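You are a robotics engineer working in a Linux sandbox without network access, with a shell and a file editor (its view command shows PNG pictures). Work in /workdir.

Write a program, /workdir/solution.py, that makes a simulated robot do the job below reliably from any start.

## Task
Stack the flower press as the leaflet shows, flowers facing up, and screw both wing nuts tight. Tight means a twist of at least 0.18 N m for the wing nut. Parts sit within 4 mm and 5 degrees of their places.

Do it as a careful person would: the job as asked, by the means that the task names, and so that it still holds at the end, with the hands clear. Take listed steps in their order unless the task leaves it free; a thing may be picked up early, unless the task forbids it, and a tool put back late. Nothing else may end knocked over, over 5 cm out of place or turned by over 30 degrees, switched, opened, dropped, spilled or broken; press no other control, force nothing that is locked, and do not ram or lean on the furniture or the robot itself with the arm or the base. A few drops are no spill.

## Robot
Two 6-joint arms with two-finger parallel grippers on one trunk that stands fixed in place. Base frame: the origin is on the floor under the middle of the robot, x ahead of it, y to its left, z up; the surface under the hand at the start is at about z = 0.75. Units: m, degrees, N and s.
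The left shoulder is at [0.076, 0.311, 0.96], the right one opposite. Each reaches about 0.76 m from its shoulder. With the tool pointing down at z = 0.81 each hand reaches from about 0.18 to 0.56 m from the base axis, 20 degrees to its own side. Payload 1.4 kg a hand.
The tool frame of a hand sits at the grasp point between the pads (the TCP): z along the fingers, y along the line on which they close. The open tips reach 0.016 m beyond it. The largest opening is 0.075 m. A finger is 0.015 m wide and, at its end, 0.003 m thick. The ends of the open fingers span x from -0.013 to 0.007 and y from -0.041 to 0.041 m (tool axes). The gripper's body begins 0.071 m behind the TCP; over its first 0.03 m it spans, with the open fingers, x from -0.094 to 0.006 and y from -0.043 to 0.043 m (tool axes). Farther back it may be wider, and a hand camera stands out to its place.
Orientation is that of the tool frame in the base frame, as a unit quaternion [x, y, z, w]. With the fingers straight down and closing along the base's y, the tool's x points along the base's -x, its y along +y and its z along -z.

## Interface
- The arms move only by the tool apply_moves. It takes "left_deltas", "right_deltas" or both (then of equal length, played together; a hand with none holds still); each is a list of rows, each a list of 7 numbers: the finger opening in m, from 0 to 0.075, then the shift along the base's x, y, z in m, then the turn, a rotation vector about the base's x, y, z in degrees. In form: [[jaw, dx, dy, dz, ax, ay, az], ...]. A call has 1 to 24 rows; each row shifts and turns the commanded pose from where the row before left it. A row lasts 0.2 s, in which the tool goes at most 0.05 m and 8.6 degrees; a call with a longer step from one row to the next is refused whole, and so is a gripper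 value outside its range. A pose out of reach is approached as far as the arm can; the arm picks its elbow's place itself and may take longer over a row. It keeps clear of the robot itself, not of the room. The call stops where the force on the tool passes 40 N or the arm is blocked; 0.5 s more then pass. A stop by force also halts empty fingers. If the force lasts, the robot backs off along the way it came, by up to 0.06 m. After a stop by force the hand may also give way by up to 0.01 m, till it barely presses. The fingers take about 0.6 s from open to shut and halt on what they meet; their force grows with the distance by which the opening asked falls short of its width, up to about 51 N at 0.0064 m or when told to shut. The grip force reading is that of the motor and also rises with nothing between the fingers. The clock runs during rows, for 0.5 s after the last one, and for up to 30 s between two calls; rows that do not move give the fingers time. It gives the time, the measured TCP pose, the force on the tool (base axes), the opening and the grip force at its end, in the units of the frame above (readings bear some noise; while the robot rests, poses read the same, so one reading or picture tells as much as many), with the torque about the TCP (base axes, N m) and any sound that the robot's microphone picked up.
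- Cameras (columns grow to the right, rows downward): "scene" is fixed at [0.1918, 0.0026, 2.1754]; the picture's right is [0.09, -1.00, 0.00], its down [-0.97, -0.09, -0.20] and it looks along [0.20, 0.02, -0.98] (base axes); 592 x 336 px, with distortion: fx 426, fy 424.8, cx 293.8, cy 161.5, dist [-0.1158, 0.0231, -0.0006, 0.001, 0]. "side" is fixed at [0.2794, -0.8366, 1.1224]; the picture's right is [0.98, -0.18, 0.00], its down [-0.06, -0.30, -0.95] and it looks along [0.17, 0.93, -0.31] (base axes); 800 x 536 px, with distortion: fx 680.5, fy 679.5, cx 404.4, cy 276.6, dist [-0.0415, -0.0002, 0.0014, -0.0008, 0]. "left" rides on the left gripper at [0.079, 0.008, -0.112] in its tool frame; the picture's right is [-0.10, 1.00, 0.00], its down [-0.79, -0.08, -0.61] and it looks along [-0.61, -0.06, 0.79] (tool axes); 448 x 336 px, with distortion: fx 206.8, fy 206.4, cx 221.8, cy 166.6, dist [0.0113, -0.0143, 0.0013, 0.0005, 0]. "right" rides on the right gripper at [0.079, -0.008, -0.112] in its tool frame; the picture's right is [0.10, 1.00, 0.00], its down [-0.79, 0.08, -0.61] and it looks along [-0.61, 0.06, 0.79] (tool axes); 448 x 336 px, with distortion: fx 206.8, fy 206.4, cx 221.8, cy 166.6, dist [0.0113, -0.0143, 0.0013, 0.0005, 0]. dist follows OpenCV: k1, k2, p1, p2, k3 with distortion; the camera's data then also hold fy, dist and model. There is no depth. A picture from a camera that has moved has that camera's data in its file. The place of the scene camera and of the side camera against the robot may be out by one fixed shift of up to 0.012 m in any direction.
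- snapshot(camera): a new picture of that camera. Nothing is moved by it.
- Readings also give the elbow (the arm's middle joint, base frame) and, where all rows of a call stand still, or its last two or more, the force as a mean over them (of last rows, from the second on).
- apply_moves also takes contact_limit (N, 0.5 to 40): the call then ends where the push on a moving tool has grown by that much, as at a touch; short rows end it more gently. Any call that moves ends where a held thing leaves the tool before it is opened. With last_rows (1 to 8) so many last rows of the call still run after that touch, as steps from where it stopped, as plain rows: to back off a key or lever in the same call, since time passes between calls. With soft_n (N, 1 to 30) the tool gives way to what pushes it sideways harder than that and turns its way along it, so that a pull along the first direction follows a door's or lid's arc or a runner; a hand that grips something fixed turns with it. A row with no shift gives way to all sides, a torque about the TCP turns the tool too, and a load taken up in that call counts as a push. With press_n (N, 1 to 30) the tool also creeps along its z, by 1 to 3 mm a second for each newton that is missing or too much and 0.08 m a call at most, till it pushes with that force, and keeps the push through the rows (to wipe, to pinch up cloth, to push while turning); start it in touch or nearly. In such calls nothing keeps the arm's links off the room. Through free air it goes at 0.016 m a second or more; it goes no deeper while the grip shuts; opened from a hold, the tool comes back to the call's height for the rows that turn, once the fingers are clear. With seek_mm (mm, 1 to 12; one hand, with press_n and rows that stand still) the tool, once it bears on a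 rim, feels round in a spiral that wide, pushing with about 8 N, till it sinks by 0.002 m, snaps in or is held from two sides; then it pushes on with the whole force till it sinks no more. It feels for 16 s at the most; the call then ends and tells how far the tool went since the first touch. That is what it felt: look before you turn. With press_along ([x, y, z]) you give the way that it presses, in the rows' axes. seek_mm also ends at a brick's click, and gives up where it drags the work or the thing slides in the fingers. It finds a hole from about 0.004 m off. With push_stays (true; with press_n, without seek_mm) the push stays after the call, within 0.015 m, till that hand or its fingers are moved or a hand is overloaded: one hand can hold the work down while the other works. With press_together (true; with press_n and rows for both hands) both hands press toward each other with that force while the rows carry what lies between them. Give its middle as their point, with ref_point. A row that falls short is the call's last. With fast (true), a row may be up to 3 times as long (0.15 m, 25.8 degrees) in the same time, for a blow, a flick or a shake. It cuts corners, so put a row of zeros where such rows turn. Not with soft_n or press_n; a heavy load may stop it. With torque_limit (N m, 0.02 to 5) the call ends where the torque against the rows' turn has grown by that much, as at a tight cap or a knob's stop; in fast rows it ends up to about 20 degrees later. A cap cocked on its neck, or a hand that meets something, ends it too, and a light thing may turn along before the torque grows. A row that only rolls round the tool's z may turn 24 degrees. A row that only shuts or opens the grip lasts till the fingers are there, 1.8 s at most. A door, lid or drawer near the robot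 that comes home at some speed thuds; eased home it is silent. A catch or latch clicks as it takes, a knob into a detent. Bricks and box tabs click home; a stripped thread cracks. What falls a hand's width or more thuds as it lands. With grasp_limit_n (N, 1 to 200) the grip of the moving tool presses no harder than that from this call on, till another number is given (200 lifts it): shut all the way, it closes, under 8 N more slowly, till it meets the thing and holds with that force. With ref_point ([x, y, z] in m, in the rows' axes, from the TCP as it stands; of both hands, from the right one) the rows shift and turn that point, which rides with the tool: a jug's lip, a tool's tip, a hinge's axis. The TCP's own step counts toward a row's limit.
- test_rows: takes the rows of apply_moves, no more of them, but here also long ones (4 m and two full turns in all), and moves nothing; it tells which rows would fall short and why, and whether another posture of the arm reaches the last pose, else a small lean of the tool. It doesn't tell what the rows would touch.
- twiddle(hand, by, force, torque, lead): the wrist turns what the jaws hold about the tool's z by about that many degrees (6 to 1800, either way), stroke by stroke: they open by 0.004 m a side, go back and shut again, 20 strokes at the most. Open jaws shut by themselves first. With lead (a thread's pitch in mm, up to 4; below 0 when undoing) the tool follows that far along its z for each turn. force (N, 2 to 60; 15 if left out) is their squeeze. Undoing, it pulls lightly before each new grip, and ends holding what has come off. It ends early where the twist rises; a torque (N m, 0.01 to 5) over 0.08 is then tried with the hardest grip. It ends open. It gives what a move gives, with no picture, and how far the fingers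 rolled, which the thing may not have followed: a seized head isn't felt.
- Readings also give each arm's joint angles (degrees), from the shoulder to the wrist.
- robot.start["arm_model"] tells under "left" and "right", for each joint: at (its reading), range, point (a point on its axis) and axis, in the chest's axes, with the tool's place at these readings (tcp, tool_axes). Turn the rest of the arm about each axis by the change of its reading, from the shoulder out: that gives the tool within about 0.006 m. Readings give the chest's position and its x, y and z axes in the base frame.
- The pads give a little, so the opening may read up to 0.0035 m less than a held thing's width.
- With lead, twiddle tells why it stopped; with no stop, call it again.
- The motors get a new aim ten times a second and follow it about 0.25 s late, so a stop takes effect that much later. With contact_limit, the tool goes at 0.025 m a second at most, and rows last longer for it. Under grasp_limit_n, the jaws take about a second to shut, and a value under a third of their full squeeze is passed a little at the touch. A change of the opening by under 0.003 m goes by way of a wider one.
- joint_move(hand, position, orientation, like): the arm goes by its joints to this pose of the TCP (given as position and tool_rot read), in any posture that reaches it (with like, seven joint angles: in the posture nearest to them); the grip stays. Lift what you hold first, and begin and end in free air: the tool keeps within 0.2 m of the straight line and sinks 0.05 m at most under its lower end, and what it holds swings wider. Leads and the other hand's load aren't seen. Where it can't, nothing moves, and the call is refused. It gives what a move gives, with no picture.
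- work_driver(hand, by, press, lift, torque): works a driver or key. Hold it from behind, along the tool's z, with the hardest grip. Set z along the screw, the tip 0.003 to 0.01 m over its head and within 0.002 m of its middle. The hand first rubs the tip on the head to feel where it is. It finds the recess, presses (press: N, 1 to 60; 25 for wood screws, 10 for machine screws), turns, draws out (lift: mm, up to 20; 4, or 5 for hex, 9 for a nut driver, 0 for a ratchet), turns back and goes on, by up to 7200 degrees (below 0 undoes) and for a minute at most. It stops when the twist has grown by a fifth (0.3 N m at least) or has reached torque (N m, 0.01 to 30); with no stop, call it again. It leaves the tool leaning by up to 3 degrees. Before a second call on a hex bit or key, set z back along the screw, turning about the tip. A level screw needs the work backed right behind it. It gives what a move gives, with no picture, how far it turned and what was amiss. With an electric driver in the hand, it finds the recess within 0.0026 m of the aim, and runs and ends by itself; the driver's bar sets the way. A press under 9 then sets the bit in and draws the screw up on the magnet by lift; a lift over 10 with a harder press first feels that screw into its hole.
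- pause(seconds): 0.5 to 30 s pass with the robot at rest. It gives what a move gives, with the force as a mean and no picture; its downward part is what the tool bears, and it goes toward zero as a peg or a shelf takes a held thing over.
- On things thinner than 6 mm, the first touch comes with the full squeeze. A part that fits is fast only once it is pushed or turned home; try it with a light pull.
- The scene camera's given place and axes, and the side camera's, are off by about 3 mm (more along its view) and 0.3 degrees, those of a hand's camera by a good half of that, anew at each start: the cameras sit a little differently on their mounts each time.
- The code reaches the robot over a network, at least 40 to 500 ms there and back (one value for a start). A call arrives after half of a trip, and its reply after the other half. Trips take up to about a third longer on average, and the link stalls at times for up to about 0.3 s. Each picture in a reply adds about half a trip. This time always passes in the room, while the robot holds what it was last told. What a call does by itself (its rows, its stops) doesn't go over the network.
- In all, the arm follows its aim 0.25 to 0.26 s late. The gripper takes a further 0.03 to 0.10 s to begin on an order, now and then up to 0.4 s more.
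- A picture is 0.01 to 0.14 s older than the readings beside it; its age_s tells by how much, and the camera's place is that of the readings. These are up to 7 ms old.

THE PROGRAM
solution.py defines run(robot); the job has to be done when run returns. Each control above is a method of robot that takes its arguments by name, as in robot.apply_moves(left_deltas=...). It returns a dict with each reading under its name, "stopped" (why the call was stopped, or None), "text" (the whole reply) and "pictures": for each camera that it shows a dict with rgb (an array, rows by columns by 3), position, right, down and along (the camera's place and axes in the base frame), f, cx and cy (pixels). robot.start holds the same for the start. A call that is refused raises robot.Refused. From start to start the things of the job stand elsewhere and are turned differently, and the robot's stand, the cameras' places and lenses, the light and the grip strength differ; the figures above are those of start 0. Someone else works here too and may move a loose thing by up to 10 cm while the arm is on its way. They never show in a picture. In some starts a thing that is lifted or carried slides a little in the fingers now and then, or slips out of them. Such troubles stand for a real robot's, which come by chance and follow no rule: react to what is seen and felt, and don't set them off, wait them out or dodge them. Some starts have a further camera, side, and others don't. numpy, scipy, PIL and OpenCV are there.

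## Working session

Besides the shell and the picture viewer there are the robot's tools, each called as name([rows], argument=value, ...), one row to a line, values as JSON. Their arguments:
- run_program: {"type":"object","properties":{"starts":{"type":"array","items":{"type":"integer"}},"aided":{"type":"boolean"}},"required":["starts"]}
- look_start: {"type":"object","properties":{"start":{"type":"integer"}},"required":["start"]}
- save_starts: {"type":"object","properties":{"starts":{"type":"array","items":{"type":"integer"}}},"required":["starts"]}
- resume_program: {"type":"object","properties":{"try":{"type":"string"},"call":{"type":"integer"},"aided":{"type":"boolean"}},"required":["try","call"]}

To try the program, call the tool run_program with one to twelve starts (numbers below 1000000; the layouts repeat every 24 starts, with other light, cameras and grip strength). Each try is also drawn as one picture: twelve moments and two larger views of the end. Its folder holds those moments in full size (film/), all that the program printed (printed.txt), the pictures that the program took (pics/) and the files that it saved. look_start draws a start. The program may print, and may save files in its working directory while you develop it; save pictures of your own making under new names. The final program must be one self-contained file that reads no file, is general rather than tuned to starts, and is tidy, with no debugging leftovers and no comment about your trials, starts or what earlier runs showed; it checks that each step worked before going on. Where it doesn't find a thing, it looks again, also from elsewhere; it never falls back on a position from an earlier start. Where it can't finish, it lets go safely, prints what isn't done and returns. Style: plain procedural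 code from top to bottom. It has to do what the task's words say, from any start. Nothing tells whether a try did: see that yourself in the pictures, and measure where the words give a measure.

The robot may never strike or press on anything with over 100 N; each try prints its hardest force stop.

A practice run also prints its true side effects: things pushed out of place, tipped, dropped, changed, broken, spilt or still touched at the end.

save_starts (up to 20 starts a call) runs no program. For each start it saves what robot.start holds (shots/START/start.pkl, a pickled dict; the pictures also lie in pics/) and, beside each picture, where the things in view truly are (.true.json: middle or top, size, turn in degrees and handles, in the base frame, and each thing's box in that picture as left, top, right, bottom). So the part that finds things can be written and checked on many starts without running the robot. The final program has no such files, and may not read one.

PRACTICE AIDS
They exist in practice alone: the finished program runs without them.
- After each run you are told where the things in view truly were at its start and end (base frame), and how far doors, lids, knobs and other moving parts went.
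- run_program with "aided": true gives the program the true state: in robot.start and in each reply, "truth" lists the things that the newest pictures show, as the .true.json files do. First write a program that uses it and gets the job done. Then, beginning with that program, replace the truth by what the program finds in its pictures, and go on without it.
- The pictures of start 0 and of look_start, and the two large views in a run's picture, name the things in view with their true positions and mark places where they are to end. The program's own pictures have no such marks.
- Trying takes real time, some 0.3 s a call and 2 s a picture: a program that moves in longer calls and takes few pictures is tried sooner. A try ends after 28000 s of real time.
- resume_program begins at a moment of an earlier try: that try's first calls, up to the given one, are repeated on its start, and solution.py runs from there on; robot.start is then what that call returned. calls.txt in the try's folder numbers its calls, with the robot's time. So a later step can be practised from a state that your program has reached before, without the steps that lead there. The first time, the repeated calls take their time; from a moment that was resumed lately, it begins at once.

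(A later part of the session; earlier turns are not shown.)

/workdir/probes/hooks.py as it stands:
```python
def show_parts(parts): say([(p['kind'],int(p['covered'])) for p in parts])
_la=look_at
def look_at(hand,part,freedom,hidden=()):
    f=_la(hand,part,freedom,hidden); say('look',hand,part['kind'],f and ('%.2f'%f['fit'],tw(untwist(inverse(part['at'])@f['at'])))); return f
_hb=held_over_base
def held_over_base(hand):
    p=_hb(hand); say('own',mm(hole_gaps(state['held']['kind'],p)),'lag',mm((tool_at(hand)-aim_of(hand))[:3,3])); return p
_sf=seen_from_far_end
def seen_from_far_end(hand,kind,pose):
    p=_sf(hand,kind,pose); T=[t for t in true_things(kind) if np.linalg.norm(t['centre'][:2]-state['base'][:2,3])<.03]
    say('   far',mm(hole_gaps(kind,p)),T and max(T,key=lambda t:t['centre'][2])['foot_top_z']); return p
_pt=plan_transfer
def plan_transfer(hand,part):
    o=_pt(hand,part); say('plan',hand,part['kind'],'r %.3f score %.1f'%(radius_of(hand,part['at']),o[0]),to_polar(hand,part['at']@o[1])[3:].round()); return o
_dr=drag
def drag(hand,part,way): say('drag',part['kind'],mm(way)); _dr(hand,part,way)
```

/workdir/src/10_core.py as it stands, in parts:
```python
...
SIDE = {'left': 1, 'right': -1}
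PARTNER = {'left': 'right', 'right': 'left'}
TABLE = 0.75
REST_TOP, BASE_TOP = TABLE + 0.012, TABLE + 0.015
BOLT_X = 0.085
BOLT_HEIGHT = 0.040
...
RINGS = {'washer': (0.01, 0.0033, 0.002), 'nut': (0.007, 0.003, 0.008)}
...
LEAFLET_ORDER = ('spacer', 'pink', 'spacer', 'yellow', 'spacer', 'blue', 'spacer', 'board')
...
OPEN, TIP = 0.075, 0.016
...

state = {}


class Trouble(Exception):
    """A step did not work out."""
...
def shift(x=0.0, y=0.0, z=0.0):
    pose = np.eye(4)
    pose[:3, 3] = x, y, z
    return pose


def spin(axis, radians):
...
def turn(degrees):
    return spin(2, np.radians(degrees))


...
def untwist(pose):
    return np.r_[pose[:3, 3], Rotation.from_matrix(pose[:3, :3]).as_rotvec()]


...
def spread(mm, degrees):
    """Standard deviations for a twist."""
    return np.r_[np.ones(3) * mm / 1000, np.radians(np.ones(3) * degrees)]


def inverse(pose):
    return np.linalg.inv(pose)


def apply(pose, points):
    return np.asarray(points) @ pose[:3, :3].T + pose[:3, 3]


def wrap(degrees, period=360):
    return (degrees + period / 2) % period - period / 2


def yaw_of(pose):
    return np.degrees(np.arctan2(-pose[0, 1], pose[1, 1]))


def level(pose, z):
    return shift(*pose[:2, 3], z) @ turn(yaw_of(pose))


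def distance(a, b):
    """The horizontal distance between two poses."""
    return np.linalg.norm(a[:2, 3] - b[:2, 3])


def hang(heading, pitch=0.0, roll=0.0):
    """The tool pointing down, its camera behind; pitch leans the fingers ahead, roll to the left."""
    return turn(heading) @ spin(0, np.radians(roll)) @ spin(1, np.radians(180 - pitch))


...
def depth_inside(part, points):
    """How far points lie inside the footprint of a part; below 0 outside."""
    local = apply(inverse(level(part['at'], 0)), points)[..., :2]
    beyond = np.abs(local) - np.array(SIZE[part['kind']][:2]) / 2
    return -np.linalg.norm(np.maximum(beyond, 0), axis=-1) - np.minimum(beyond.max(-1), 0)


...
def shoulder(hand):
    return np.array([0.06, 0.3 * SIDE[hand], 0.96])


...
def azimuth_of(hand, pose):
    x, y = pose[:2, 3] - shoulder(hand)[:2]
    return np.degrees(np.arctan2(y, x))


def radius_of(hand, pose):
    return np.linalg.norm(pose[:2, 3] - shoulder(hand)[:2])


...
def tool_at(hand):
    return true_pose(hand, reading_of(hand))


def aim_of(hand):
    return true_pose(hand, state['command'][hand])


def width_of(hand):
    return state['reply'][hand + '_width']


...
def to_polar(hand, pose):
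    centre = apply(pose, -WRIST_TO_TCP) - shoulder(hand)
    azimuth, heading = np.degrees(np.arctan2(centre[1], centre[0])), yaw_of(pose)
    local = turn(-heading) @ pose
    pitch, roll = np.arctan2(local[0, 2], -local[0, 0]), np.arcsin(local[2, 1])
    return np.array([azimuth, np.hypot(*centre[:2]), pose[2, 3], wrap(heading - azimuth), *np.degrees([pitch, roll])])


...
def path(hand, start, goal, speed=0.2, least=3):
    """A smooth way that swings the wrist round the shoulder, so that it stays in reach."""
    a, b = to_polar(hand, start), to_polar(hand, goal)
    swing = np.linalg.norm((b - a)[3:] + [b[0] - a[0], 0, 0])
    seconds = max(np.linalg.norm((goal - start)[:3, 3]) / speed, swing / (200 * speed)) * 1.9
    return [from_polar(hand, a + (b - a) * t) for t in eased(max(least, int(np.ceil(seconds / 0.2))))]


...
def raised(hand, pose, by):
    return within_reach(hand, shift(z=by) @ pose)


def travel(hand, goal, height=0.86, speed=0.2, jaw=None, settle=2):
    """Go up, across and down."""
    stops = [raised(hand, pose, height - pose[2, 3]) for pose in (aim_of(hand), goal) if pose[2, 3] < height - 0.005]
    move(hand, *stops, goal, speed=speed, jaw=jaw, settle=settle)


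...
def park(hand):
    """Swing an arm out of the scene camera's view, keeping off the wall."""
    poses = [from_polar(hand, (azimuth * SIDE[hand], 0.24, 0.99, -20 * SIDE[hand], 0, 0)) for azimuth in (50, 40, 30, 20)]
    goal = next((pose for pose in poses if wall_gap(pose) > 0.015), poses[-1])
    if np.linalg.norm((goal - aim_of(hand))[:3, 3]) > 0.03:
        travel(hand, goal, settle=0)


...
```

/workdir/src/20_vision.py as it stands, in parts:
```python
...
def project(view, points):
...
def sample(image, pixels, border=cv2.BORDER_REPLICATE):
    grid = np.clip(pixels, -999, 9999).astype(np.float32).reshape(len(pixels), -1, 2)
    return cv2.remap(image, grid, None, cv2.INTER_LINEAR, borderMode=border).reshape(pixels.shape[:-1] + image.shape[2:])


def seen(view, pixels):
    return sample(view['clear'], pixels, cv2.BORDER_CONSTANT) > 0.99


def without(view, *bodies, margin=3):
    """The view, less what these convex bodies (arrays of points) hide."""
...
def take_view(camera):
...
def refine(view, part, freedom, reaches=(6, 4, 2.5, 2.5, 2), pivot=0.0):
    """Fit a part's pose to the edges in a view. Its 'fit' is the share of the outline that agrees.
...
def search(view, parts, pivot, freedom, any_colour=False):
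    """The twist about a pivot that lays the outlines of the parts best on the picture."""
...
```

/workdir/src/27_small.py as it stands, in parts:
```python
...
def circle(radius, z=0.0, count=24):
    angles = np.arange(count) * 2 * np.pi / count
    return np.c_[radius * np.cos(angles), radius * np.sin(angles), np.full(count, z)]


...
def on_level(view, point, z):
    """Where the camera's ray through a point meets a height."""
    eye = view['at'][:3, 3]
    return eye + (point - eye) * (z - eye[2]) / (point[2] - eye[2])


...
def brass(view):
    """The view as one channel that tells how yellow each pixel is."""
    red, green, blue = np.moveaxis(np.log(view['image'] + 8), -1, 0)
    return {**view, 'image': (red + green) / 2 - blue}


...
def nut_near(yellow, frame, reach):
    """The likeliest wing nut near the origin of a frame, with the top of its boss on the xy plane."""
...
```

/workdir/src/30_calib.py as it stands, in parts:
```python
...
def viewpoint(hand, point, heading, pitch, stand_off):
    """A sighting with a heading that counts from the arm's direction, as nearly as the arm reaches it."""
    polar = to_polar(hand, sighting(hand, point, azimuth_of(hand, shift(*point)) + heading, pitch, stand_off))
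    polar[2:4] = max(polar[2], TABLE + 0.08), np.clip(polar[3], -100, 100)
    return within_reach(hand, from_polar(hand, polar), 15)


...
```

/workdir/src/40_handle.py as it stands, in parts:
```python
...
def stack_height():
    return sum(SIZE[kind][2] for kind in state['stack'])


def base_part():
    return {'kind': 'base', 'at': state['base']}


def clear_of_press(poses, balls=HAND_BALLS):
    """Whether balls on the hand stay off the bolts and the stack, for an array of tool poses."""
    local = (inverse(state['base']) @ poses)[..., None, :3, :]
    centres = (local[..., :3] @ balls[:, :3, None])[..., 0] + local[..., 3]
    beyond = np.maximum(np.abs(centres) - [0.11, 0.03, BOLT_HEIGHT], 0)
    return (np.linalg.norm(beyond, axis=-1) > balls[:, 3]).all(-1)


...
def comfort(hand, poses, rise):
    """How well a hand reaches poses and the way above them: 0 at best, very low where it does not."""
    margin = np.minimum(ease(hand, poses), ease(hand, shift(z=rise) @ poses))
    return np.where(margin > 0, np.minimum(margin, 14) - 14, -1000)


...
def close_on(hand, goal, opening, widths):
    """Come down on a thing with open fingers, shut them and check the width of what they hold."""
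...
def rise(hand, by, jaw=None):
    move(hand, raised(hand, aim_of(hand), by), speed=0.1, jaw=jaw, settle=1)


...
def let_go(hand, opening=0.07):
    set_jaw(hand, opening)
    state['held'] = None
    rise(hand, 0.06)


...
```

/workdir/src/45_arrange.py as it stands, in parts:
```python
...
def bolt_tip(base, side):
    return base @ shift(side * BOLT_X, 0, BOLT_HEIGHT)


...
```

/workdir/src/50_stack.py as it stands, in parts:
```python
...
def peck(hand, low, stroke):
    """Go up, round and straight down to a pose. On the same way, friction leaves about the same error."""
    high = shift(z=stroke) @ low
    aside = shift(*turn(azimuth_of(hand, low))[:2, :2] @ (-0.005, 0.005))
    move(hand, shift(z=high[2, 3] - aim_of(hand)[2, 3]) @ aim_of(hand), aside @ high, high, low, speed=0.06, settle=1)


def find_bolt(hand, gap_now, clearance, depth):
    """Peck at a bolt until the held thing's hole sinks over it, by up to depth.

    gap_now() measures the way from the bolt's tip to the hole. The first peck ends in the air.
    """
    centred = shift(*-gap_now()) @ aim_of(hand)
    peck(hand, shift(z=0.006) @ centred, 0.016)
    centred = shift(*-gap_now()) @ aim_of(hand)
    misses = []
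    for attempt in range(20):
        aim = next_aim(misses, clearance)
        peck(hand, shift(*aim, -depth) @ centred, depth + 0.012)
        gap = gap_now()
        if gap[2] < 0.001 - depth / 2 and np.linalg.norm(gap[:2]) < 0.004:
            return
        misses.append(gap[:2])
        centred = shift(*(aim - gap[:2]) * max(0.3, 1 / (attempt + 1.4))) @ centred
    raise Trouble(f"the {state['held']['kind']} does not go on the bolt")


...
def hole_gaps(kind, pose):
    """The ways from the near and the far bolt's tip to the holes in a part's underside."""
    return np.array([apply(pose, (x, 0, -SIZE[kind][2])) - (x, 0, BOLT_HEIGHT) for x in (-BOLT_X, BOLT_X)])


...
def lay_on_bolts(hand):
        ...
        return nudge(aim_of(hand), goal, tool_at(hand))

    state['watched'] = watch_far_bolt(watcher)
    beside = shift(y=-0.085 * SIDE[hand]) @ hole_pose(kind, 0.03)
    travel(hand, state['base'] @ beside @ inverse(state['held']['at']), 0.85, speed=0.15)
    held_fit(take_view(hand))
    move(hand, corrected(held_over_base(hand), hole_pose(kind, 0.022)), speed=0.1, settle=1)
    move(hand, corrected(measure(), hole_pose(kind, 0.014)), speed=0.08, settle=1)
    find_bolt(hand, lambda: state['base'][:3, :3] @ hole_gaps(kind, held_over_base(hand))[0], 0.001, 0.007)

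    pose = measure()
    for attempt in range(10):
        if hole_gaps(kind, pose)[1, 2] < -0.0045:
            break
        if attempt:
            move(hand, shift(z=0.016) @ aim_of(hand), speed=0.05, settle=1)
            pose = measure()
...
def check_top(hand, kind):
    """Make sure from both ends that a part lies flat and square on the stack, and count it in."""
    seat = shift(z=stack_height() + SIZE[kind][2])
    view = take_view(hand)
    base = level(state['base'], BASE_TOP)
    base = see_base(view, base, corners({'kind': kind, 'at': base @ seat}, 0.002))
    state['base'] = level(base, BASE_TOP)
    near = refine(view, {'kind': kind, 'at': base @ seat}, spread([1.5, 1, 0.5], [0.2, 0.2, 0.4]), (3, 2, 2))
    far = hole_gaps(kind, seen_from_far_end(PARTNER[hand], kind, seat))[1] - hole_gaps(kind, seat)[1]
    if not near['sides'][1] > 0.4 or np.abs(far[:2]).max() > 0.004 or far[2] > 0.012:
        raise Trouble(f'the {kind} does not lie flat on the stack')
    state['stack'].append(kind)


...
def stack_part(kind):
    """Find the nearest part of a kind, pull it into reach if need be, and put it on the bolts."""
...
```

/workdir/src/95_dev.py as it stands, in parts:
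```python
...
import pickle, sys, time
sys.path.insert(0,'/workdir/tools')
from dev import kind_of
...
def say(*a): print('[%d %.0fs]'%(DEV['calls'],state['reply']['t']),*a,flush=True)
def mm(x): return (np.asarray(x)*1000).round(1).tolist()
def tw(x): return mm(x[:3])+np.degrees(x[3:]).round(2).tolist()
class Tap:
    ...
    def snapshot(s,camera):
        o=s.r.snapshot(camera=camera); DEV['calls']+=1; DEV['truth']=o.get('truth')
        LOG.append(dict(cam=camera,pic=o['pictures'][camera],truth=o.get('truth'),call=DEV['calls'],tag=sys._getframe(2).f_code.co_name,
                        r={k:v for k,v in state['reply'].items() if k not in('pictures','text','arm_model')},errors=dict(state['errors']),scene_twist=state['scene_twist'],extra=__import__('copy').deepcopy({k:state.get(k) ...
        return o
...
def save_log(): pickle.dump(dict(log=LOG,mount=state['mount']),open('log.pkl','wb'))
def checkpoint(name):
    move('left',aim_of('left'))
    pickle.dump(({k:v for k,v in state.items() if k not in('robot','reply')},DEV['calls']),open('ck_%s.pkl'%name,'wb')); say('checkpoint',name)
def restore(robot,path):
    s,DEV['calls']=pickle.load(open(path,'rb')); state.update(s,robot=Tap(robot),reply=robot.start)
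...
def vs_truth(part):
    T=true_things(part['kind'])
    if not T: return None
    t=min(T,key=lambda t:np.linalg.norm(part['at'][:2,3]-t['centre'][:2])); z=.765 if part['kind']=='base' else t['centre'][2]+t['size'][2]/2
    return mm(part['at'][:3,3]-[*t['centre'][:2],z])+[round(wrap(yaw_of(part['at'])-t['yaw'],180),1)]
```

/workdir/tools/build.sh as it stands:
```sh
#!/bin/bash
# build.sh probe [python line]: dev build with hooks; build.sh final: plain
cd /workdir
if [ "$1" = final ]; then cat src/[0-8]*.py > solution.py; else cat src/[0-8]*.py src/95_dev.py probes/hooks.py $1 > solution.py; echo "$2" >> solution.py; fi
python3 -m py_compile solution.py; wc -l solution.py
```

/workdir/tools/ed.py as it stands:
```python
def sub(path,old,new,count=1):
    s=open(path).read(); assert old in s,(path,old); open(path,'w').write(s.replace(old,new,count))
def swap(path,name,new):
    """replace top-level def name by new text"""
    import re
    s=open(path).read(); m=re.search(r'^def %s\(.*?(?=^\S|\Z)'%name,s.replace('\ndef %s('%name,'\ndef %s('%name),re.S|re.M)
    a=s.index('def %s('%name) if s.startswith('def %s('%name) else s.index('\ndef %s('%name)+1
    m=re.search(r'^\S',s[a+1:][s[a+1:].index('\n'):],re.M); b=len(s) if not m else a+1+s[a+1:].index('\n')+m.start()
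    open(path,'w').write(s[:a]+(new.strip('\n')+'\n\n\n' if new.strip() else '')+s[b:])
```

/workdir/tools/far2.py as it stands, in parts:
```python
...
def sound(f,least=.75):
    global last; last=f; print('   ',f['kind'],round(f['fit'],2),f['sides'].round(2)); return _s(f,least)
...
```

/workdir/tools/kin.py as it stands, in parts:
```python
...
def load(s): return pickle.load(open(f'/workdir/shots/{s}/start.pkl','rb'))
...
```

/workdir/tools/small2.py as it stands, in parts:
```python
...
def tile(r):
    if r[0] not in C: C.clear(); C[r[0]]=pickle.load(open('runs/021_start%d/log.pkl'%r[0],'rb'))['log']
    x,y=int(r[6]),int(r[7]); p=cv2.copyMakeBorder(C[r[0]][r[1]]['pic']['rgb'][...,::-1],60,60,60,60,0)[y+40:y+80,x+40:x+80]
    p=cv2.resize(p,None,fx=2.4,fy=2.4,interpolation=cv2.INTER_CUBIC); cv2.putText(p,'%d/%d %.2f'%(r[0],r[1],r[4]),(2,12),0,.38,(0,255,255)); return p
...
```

View /workdir/view/a.png

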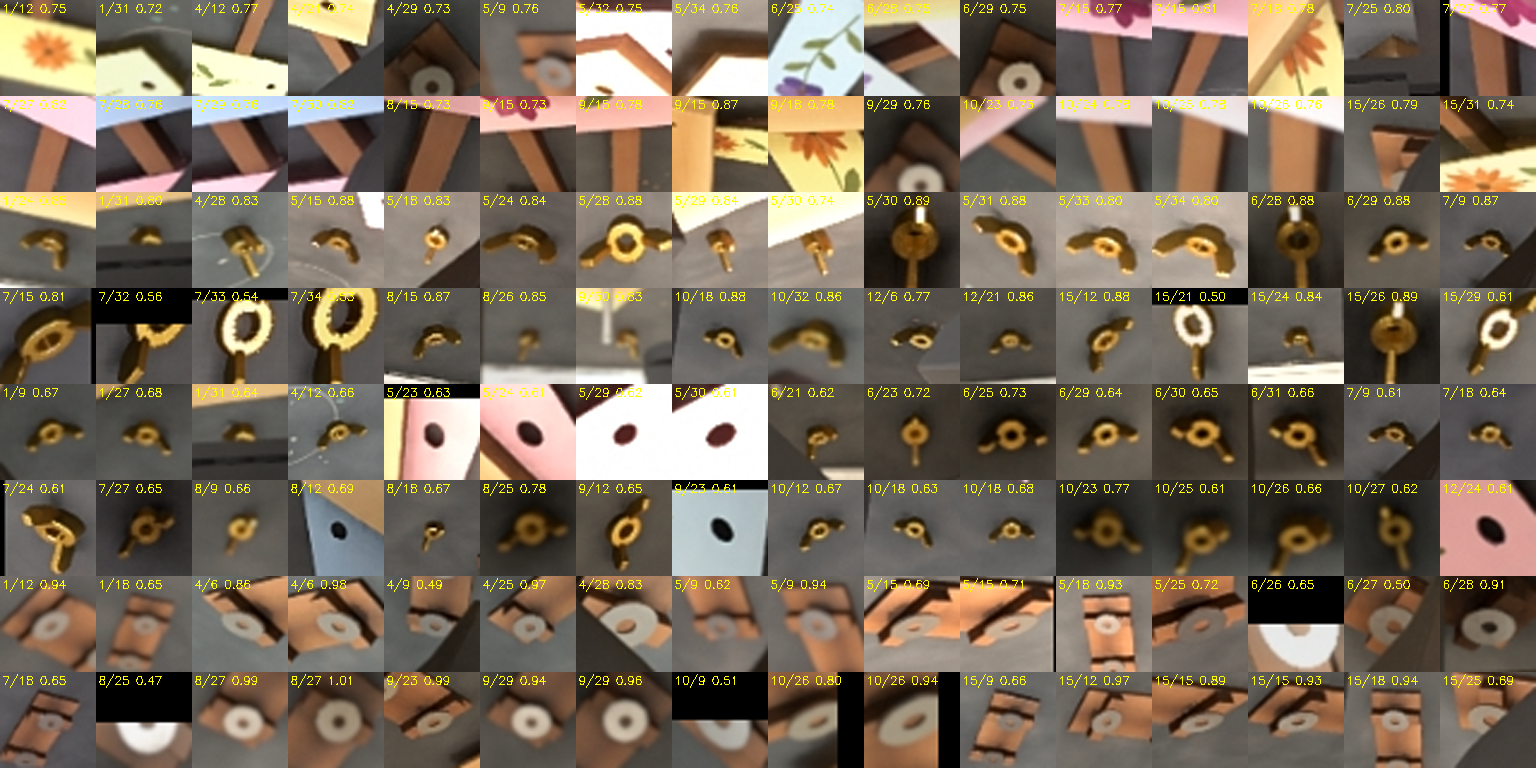

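```bash
cd /workdir && grep -n "def twiddle\|press_n\|nut" probes/*.py | head -30; sed -n 1,60p runs/009_start10/printed.txt | cut -c1-170 | tail -45; python3 - <<'E'
import json
for s in (8,12,15):
    T=json.load(open(f'/workdir/shots/{s}/pics/000_scene.true.json')); T=T if isinstance(T,list) else T.get('things',T)
    print(s,[(t['centre'],t['yaw']) for t in T if t['name']=='wing nut'])
E
```

```text
probes/arr.py:12:        state['nuts']=[shift(*t['centre'][:2],TABLE) for t in true_things('nut')]
probes/small.py:9:        for t in [t for t in robot.start['truth'] if kind_of(t)=='nut']+[t for t in robot.start['truth'] if kind_of(t)=='washer'][:1]:
([0.526, 0.209], -35.0, [0.372, 0.398, 0.834], -86.0, 1)
(0, 0) ([0.526, 0.209], -35.0, [0.52, 0.213, 0.811], -35.0, 1) -> ([0.526, 0.209], -35.0, [0.523, 0.212, 0.807], -35.0, 0)
    t 128.0 [0.5034 0.2266 0.8135] err [ 3.8 -3.  19.3] F [-0.1, 0.6, 5.9] M [0.04, 0.09, -0.01] w 0.0549 58.1 None []
(0, 1.5) ([0.526, 0.209], -35.0, [0.522, 0.212, 0.812], -35.0, 1) -> ([0.526, 0.209], -35.0, [0.524, 0.212, 0.807], -35.0, 0)
    t 142.8 [0.5046 0.2274 0.8136] err [ 4.6 -3.7 21.4] F [0.7, -0.7, 6.9] M [0.05, 0.09, -0.03] w 0.0549 58.0 None []
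(0, 3) ([0.526, 0.209], -35.0, [0.522, 0.214, 0.812], -35.0, 1) -> ([0.526, 0.209], -35.0, [0.524, 0.214, 0.807], -35.0, 0)
    t 157.6 [0.5047 0.2296 0.8136] err [ 2.8 -2.9 16.8] F [0.3, 0.0, 6.4] M [0.04, 0.11, -0.03] w 0.0549 57.2 None []
(0, -1.5) ([0.527, 0.209], -35.0, [0.521, 0.211, 0.812], -35.0, 1) -> ([0.527, 0.209], -35.0, [0.524, 0.21, 0.807], -35.0, 0)
    t 172.4 [0.5045 0.2257 0.8136] err [ 4.8 -2.3 20.8] F [0.9, -0.3, 7.5] M [0.11, 0.07, -0.02] w 0.0549 58.5 None []
(0, -3) ([0.527, 0.209], -35.0, [0.52, 0.21, 0.812], -35.0, 1) -> ([0.527, 0.209], -35.0, [0.523, 0.209, 0.807], -35.0, 0)
    t 187.3 [0.5034 0.2233 0.8136] err [ 2.7 -2.5 15. ] F [0.8, 0.1, 3.6] M [0.15, 0.17, 0.01] w 0.0549 57.6 None []
(1.5, 0) ([0.527, 0.209], -35.0, [0.521, 0.212, 0.812], -35.0, 1) -> ([0.527, 0.209], -35.0, [0.524, 0.212, 0.807], -35.0, 0)
    t 202.1 [0.5049 0.2275 0.8135] err [ 4.8 -3.8 19.5] F [1.5, -0.7, 5.8] M [0.1, 0.1, 0.0] w 0.0549 57.7 None []
(3, 0) ([0.527, 0.209], -35.0, [0.519, 0.213, 0.812], -35.0, 1) -> ([0.527, 0.209], -35.0, [0.522, 0.212, 0.807], -35.0, 0)
    t 217.0 [0.5026 0.2274 0.8135] err [ 3.8 -3.7 17.9] F [-1.1, 0.5, 5.8] M [0.02, 0.07, -0.02] w 0.0549 58.2 None []
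(-1.5, 0) ([0.527, 0.209], -35.0, [0.523, 0.212, 0.811], -35.0, 1) -> ([0.527, 0.209], -35.0, [0.528, 0.211, 0.806], -35.0, 1)
    t 231.8 [0.5091 0.2249 0.8127] err [ 6.2 -3.2 17. ] F [-0.5, -0.1, 3.3] M [-0.1, -0.1, 0.0] w 0.0549 58.0 None []
(-3, 0) ([0.527, 0.209], -35.0, [0.524, 0.21, 0.812], -35.0, 1) -> ([0.527, 0.209], -35.0, [0.526, 0.21, 0.795], -35.0, 1)
    t 246.6 [0.5066 0.2238 0.8023] err [ 3.6 -3.   9.2] F [0.9, -0.8, 0.6] M [0.02, 0.06, 0.01] w 0.0549 57.9 None []
8 [([0.745, 0.022, 0.758], 161.0), ([0.485, 0.014, 0.758], 68.0)]
12 [([0.679, -0.012, 0.758], -81.0), ([0.626, 0.173, 0.758], -134.0)]
15 [([0.389, -0.092, 0.758], -6.0), ([0.677, -0.09, 0.758], 37.0)]
```

```bash
cd /workdir && cat > src/60_fasten.py <<'E'


# ---------------------------------------------------------------- handling washers and wing nuts

def nut_at(view, point, reach):
    """The wing nut that stands on the table near a point, or None."""
    nut = nut_near(brass(view), shift(*point[:2], TABLE + RINGS['nut'][2]), reach)
    return nut if nut['fit'] > 0.76 else None


def washer_at(view, point, reach):
    """The washer near the ray through a point, or None. Its size tells whether it lies on its rest or lower."""
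    heights = [TABLE + 0.001, TABLE + 0.005, WASHER_LEVEL]
    if depth_inside(base_part(), point) > -0.005:
        heights = [BASE_TOP + 0.001, BASE_TOP + stack_height() + 0.001]
    rings = [ring_near(view, 'washer', shift(*on_level(view, point, z)), reach) for z in heights]
    washer = max(rings, key=lambda ring: ring['fit'])
    return washer if washer['fit'] > 0.8 else None


def rest_direction(view, washer):
    """The yaw from a washer along its rest, which is reddish."""
    red, _, blue = np.moveaxis(np.log(view['image'] + 8), -1, 0)
    inside = [(x, y, 0) for x in np.linspace(-0.015, 0.067, 12) for y in (-0.014, 0.014)]
    outside = [(x, y, 0) for x in np.linspace(-0.015, 0.067, 12) for y in (-0.024, 0.024)]
    frames = [level(washer['at'], TABLE + 0.005) @ turn(yaw) for yaw in range(0, 360, 4)]
    inner, outer = (sample(red - blue, project(view, np.array([apply(frame, points) for frame in frames])))
                    for points in (inside, outside))
    return 4 * (np.minimum(inner, 0.6).mean(1) - 0.5 * np.minimum(outer, 0.6).mean(1)).argmax()


def small_at(hand, part, reach):
    view = take_view(hand)
    found = (nut_at if part['kind'] == 'nut' else washer_at)(view, part['at'][:3, 3], reach)
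    if found and part['kind'] == 'washer':
        found['at'] = found['at'] @ turn(rest_direction(view, found) + 90)
    return found


def look_for(kind, count):
    """Sweep the table with the hands' cameras until so many loose washers or wing nuts are seen."""
    found, finder = [], find_nuts if kind == 'nut' else find_washers
    plane = shift(0.52, 0, TABLE + 0.008 if kind == 'nut' else WASHER_LEVEL)
    for (azimuth, radius, pitch), hand in itertools.product(SWEEP, SIDE):
        park(PARTNER[hand])
        point = shoulder(hand) * [1, 1, 0] + turn(azimuth * SIDE[hand])[:3, 0] * radius + [0, 0, TABLE]
        travel(hand, viewpoint(hand, point, 0, pitch, 0.27), height=0.88, jaw=OPEN)
        for part in sorted(finder(take_view(hand), plane, (0.66, 1.2)), key=lambda part: -part['fit']):
            taken = [other['at'] for other in found] + [bolt_tip(state['base'], side) for side in (1, -1)]
            if part['fit'] < 0.8 or min(distance(part['at'], pose) for pose in taken) < 0.025:
                continue
            if radius_of(hand, part['at']) > radius_of(PARTNER[hand], part['at']) + 0.1:
                continue
            travel(hand, viewpoint(hand, part['at'][:3, 3], 0, 10 + 100 * max(radius_of(hand, part['at']) - 0.5, 0), 0.19),
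                   height=0.88)
            part = small_at(hand, part, 0.015)
            if part and min(distance(part['at'], pose) for pose in taken) > 0.015:
                found.append(part)
            if len(found) == count:
                return found
    return found


def pinch(kind, heading, pitch):
    """The tool pose, in the frame of a washer or wing nut, that has its ring between the fingertips."""
    below = 0.003 - 0.003 * np.sin(np.radians(pitch)) if kind == 'nut' else 0.0
    return shift(z=-below) @ hang(heading, pitch) @ shift(x=0.001, z=0.004 - TIP)


def pinch_scores(hand, part, pitch, sways):
    """The grips of one pitch on a small part, and how good each is."""
    grips = np.array([pinch(part['kind'], end + sway, pitch) for end in (0, 180) for sway in sways])
    poses = part['at'] @ grips
    clear = clear_of_press(poses) & clear_of_press(poses, FINGER_BALLS)
    return grips, comfort(hand, poses, 0.02) - 0.25 * np.abs(np.tile(sways, 2)) - 1000 * ~clear


def held_ring(view):
    """Where the held washer or wing nut is in a view of its hand; it may have slid."""
    held = state['held']
    if not 0.004 < width_of(view['camera']):
        raise Trouble(f"the {held['kind']} slipped out of the fingers")
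    whole = {**view, 'clear': np.ones_like(view['clear'])}
    ring = ring_near(whole, held['kind'], view['tool'] @ held['at'], 0.004)
    if ring['fit'] < 0.45:
        raise Trouble(f"the {held['kind']} is not seen in the fingers")
    held['at'] = inverse(view['tool']) @ ring['at']
    return ring['at']


def pick_small(hand, part, grip):
    kind = part['kind']
    opening, widths = (0.028, (0.009, 0.016)) if kind == 'nut' else (0.034, (0.015, 0.022))
    travel(hand, raised(hand, part['at'] @ grip, 0.045), jaw=opening)
    seen_now = small_at(hand, part, 0.012)
    if not seen_now:
        raise Trouble(f'the {kind} is not where it was seen')
    part['at'][:3, 3] = seen_now['at'][:3, 3]
    close_on(hand, part['at'] @ grip, opening, widths)
    state['held'] = {'kind': kind, 'hand': hand, 'from': part['at'], 'at': inverse(tool_at(hand)) @ part['at']}
    state['held']['at'][1, 3] = 0
    rise(hand, 0.05)


def see_tip(view, side):
    """The tip of a bolt, told by the edges of the board round it."""
    tip = bolt_tip(state['base'], side)
    view = without(view, *(apply(bolt_tip(state['base'], end), np.r_[circle(0.014, -0.01), circle(0.02, 0.01)])
                           for end in (1, -1)))
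    board = {'kind': 'board', 'at': state['base'] @ state['board']}
    fit = refine(view, board, spread([4, 4, 2], [0.7, 0.7, 1.5]), pivot=side * BOLT_X)
    for widen in (1, 2):
        if not sound(fit, 0.7):
            correction = search(view, [board], tip, spread([6 * widen, 6 * widen, 1], [0.3, 0.3, 4 * widen]), True)
            fit = refine(view, {**board, 'at': correction @ board['at']}, spread([3, 3, 2], [0.7, 0.7, 1.5]),
                         pivot=side * BOLT_X)
    if not sound(fit, 0.55):
        raise Trouble('the press is not where it was seen')
    seen_tip = bolt_tip(fit['at'] @ inverse(state['board']), side)
    seen_tip[:3, 3] = on_level(view, seen_tip[:3, 3], tip[2, 3])
    state['base'] = level(seen_tip @ shift(-side * BOLT_X), BASE_TOP)
    return seen_tip[:3, 3]


def onto_bolt(hand, side, heading):
    """Bring the held washer or wing nut down over a bolt, with the hand at this heading."""
    held = state['held']
    below = 0.001 if held['kind'] == 'washer' else RINGS['nut'][2]

    def gap_now():
        view = take_view(hand)
        return apply(held_ring(view), (0, 0, -below)) - see_tip(view, side)

    tool = turn(heading - yaw_of(tool_at(hand))) @ inverse(level(tool_at(hand) @ held['at'], 0)) @ tool_at(hand)
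    tool = turn(heading - yaw_of(tool)) @ tool
    tool[:3, 3] += bolt_tip(state['base'], side)[:3, 3] + [0, 0, below + 0.022] - (tool @ held['at'])[:3, 3]
    travel(hand, tool, speed=0.15)

    # A touch on the tip beside the hole tells how low the ring hangs.
    beside = 0.005 * turn(heading)[:3, 0]
    for height in (0.009, -0.005):
        peck(hand, shift(*beside - gap_now() + [0, 0, height]) @ aim_of(hand), 0.016)
    view = take_view(hand)
    ring = held_ring(view)
    ring[:3, 3] = on_level(view, ring[:3, 3], BASE_TOP + BOLT_HEIGHT + below)
    held['at'] = inverse(view['tool']) @ ring
    rise(hand, 0.02)
    find_bolt(hand, gap_now, 0.001, 0.007, 0.003 if held['kind'] == 'washer' else 0.0013)


def put_on_washer(side):
    found = look_for('washer', 1)
    if not found:
        raise Trouble('no washer is to be seen')
    washer, tip, options = found[0], bolt_tip(state['base'], side), []
    for hand, pitch in itertools.product(SIDE, (0, 8, 16, 24, 32)):
        grips, scores = pinch_scores(hand, washer, pitch, (0, 12, -12, 24, -24))
        headings = azimuth_of(hand, tip) + np.arange(-90, 91, 10)
        places = np.array([shift(*tip[:3, 3]) @ pinch('washer', heading, pitch) for heading in headings])
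        there = comfort(hand, places, 0.03) - 0.03 * np.abs(wrap(headings - yaw_of(tip) - 90 - 90 * side))
        options.append((scores.max() + there.max() - 0.5 * pitch, hand, grips[scores.argmax()], headings[there.argmax()]))
    score, hand, grip, heading = max(options, key=lambda option: option[0])
    if score < -100:
        raise Trouble('the washer is out of reach')
    park(PARTNER[hand])
    pick_small(hand, washer, grip)
    onto_bolt(hand, side, heading)
    let_go(hand, 0.034)
    view = take_view(hand)
    seat = shift(*see_tip(view, side)[:2], BASE_TOP + stack_height() + 0.001)
    if ring_near(view, 'washer', seat, 0.002)['fit'] < 0.4:
        raise Trouble('the washer does not lie round the bolt')
E
python3 - <<'E'
import sys; sys.path.insert(0,'/workdir/tools')
from ed import *
c='/workdir/src/10_core.py'
sub(c,"REST_TOP, BASE_TOP = TABLE + 0.012, TABLE + 0.015","REST_TOP, WASHER_LEVEL, BASE_TOP = TABLE + 0.012, TABLE + 0.014, TABLE + 0.015")
sub(c,"\nstate = {}","""FINGER_BALLS = np.array([(x, y * side, z, 0.006) for side in (1, -1)
                         for x, y, z in ((0, 0.02, 0.012), (-0.02, 0.022, -0.008), (-0.04, 0.022, -0.028))])
# Azimuth toward the arm's own side, radius and pitch of the views that cover the table.
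SWEEP = ((-42, 0.42, 0), (-30, 0.64, 25), (-5, 0.4, 0), (0, 0.63, 25), (-50, 0.27, -10), (30, 0.45, 0))

state = {}""")
s='/workdir/src/50_stack.py'
sub(s,"def find_bolt(hand, gap_now, clearance, depth):","def find_bolt(hand, gap_now, clearance, depth, sink):")
sub(s,"gap[2] < 0.001 - depth / 2 and","gap[2] < -sink and")
sub(s,"[0], 0.001, 0.007)","[0], 0.001, 0.007, 0.0025)")
sub(s,"""    state['stack'].append(kind)
""","""    offsets = np.array([(hole_gaps(kind, inverse(base) @ near['at']) - hole_gaps(kind, seat))[0], far]).clip(-0.001, 0.001)
    state['top'] = seat @ shift(*offsets.mean(0)[:2]) @ spin(2, (offsets[1, 1] - offsets[0, 1]) / (2 * BOLT_X))
    state['stack'].append(kind)
""")
f='/workdir/src/60_fasten.py'
t=open(f).read().replace("state['board']","state['top']"); open(f,'w').write(t)
sub(f,"""    tool = turn(heading - yaw_of(tool_at(hand))) @ inverse(level(tool_at(hand) @ held['at'], 0)) @ tool_at(hand)
    tool = turn(heading - yaw_of(tool)) @ tool
""","""    tool = turn(heading - yaw_of(held['grip'])) @ held['grip']
""")
sub(f,"'from': part['at'], 'at'","'grip': tool_at(hand), 'at'")
sub('/workdir/src/95_dev.py',"'near_edge','nuts')","'near_edge','nuts','top')")
E
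cat >> probes/hooks.py <<'E'
_hr=held_ring
def held_ring(view):
    r=_hr(view); DEV['ring']=r; return r
_rn=ring_near
def ring_near(view,kind,frame,reach):
    r=_rn(view,kind,frame,reach); DEV['rfit']=r['fit']; return r
_st=see_tip
def see_tip(view,side):
    t=_st(view,side); h=state['held']
    if h and 'ring' in DEV: say(' ring-tip',mm(DEV['ring'][:3,3]-t),'fit %.2f'%DEV['rfit'],'held',mm(h['at'][:3,3]),'lag',mm((tool_at(h['hand'])-aim_of(h['hand']))[:3,3]))
    return t
_sa=small_at
def small_at(hand,part,reach):
    f=_sa(hand,part,reach); say('small',hand,part['kind'],f and ('%.2f'%f['fit'],mm(f['at'][:3,3]),round(yaw_of(f['at'])),vs_truth(f))); return f
_ps=pick_small
def pick_small(hand,part,grip):
    say('pick',hand,to_polar(hand,part['at']@grip)[3:].round()); _ps(hand,part,grip); say('width',width_of(hand))
E
cat > probes/wash.py <<'E'
def run(robot):
    restore(robot,CK)
    try:
        for kind in LEAFLET_ORDER[len(state['stack']):]: stack_part(kind); checkpoint('s%d'%len(state['stack']))
        say('top',tw(untwist(state['top'])))
        for side in (-1,1): put_on_washer(side); say('seat fit',DEV['rfit']); checkpoint('w%d'%side)
    finally: save_log()
E
tools/build.sh probes/wash.py "CK='/workdir/runs/020_start2/ck_s7.pkl'"
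```

```text
1671 solution.py
```

resume_program(try="020_start2", call=404, aided=true)

```text
start 2: the program crashed; ended at 957 s after 11 calls; force stops 0; side effects: none; picture: runs/022_start2/film.png
truly, at the start (base frame, m): press base middle [0.54, 0.025, 0.778], turned -106.0 degrees; corrugated spacer middle [0.404, 0.355, 0.763], turned -110.0 degrees; pink flower blotter middle [0.504, -0.271, 0.763], turned -87.0 degrees; corrugated spacer middle [0.486, 0.325, 0.763], turned -110.0 degrees; yellow flower blotter middle [0.678, -0.263, 0.763], turned -87.0 degrees; corrugated spacer middle [0.567, 0.295, 0.763], turned -110.0 degrees; blue flower blotter middle [0.417, -0.275, 0.763], turned -87.0 degrees; corrugated spacer middle [0.649, 0.265, 0.763], turned -110.0 degrees; press board middle [0.541, -0.233, 0.77], turned -133.0 degrees; washer middle [0.399, 0.064, 0.764], turned -104.0 degrees; washer middle [0.386, 0.014, 0.764], turned -104.0 degrees; wing nut middle [0.361, -0.105, 0.758], turned -82.0 degrees; wing nut middle [0.647, 0.122, 0.758], turned -128.0 degrees; washer rest middle [0.393, 0.039, 0.756], turned -104.0 degrees; drying rest middle [0.526, 0.31, 0.756], turned -110.0 degrees; drying rest middle [0.548, -0.269, 0.756], turned -87.0 degrees
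truly, at the end (base frame, m): press base middle [0.464, 0.017, 0.778], turned -96.0 degrees; corrugated spacer middle [0.463, 0.016, 0.766], turned 84.0 degrees; pink flower blotter middle [0.464, 0.018, 0.769], turned -96.0 degrees; corrugated spacer middle [0.465, 0.019, 0.79], turned 86.0 degrees; yellow flower blotter middle [0.465, 0.019, 0.793], turned -94.0 degrees; corrugated spacer middle [0.463, 0.018, 0.795], turned 83.0 degrees; blue flower blotter middle [0.463, 0.019, 0.798], turned -97.0 degrees; corrugated spacer middle [0.464, 0.014, 0.813], turned 84.0 degrees; press board middle [0.424, -0.52, 0.756], turned -175.0 degrees; washer middle [0.399, 0.064, 0.764], turned -104.0 degrees; washer middle [0.386, 0.014, 0.764], turned -104.0 degrees; wing nut middle [0.361, -0.105, 0.758], turned -82.0 degrees; wing nut middle [0.647, 0.122, 0.758], turned -128.0 degrees; drying rest middle [0.548, -0.269, 0.756], turned -87.0 degrees; drying rest middle [0.526, 0.31, 0.756], turned -110.0 degrees
[409 943s] plan right board r 0.440 score -1.2 [23. 10. -0.]
[411 949s] look right board ('1.00', [-1.0, -0.9, -3.7, -0.23, 0.36, 0.0])
Traceback (most recent call last):
  File "solution.py", line 1667, in run
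    for kind in LEAFLET_ORDER[len(state['stack']):]: stack_part(kind); checkpoint('s%d'%len(state['stack']))
                                                     ~~~~~~~~~~^^^^^^
  File "solution.py", line 1423, in stack_part
    pick_up(hand, inspect(hand, part, grip), grip)
    ~~~~~~~^^^^^^^^^^^^^^^^^^^^^^^^^^^^^^^^^^^^^^^
  File "solution.py", line 1065, in pick_up
    close_on(hand, part['at'] @ grip, 0.07, (0.05, 0.061))
    ~~~~~~~~^^^^^^^^^^^^^^^^^^^^^^^^^^^^^^^^^^^^^^^^^^^^^^
  File "solution.py", line 1037, in close_on
    raise Trouble('the fingers closed on the wrong width')
<run_path>.Trouble: the fingers closed on the wrong width
```

View /workdir/runs/022_start2/film.png

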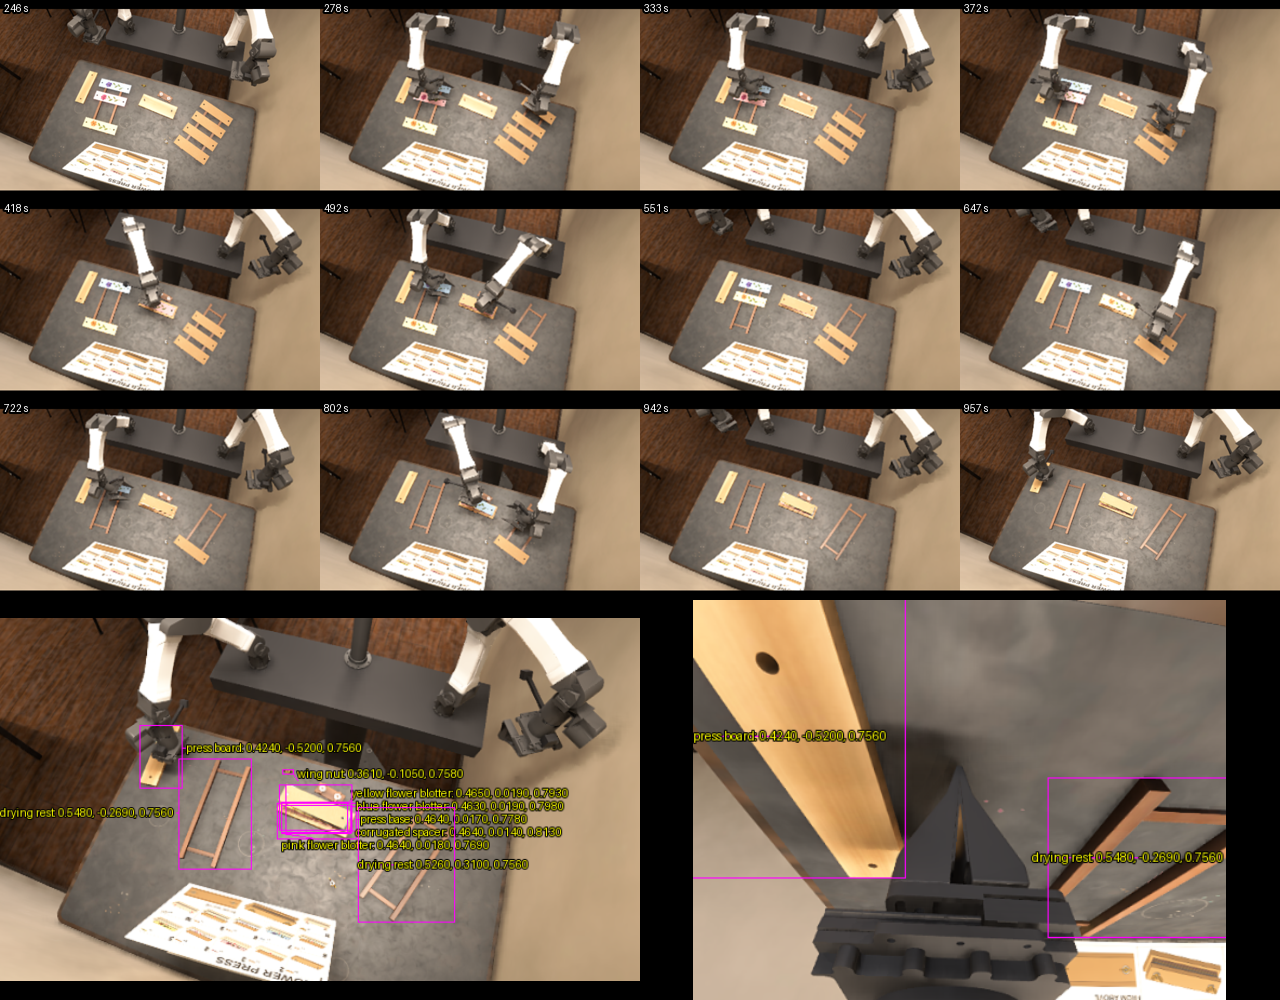

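```bash
cd /workdir && tail -14 runs/022_start2/calls.txt; sed -n 403,421p runs/020_start2/calls.txt; diff <(head -404 runs/020_start2/calls.txt) <(head -404 runs/022_start2/calls.txt) | head -8; grep -n "409\|411\|42[0-9] " runs/020_start2/printed.txt | head
```

```text
402 924.3 s snapshot
403 925.1 s snapshot
404 927.0 s apply_moves
405 932.9 s apply_moves
406 935.9 s apply_moves
407 941.6 s apply_moves
408 942.9 s apply_moves
409 943.4 s snapshot
410 948.8 s apply_moves
411 949.3 s snapshot
412 951.5 s apply_moves
413 953.4 s apply_moves
414 955.1 s apply_moves
415 956.7 s apply_moves
403 929.3 s snapshot
404 931.3 s apply_moves
405 937.3 s apply_moves
406 940.3 s apply_moves
407 946.1 s apply_moves
408 947.4 s apply_moves
409 947.9 s snapshot
410 953.0 s apply_moves
411 953.5 s snapshot
412 955.7 s apply_moves
413 957.5 s apply_moves
414 959.3 s apply_moves
415 961.1 s apply_moves
416 962.8 s apply_moves
417 964.7 s apply_moves
418 966.5 s apply_moves
419 968.7 s apply_moves
420 969.1 s snapshot
421 975.2 s apply_moves
101,404c101,404
< 101 270.0 s apply_moves
< 102 272.2 s apply_moves
< 103 272.7 s snapshot
< 104 278.7 s apply_moves
< 105 280.1 s apply_moves
< 106 280.6 s snapshot
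< 107 286.7 s apply_moves
27:[171 411s]    far [[-0.0, 0.7, -36.0], [-0.0, 0.1, -36.0]] [0.768, 0.77]
29:[176 429s] plan left spacer r 0.428 score -1.2 [75. 10.  0.]
103:[409 947s] plan right board r 0.440 score -1.2 [23. 10. -0.]
104:[411 953s] look right board ('1.00', [-0.9, -0.7, -3.6, -0.27, 0.4, 0.04])
105:[427 986s] own [[-4.4, 84.3, 27.5], [-4.6, 82.6, 35.6]] lag [-0.8, -3.5, -2.7]
106:[429 990s] own [[2.4, 2.0, 22.1], [2.1, 2.3, 32.2]] lag [-2.6, -2.8, -2.6]
```

```bash
cd /workdir && python3 - <<'E'
import pickle
for r in('022_start2',):
    for e in pickle.load(open(f'runs/{r}/log.pkl','rb'))['log']:
        print(e['call'],[(t['centre'],t['yaw']) for t in e['truth'] if 'board' in t['name']])
E
```

```text
409 [([0.475, -0.447, 0.756], -180.0)]
411 [([0.475, -0.447, 0.756], -180.0)]
```

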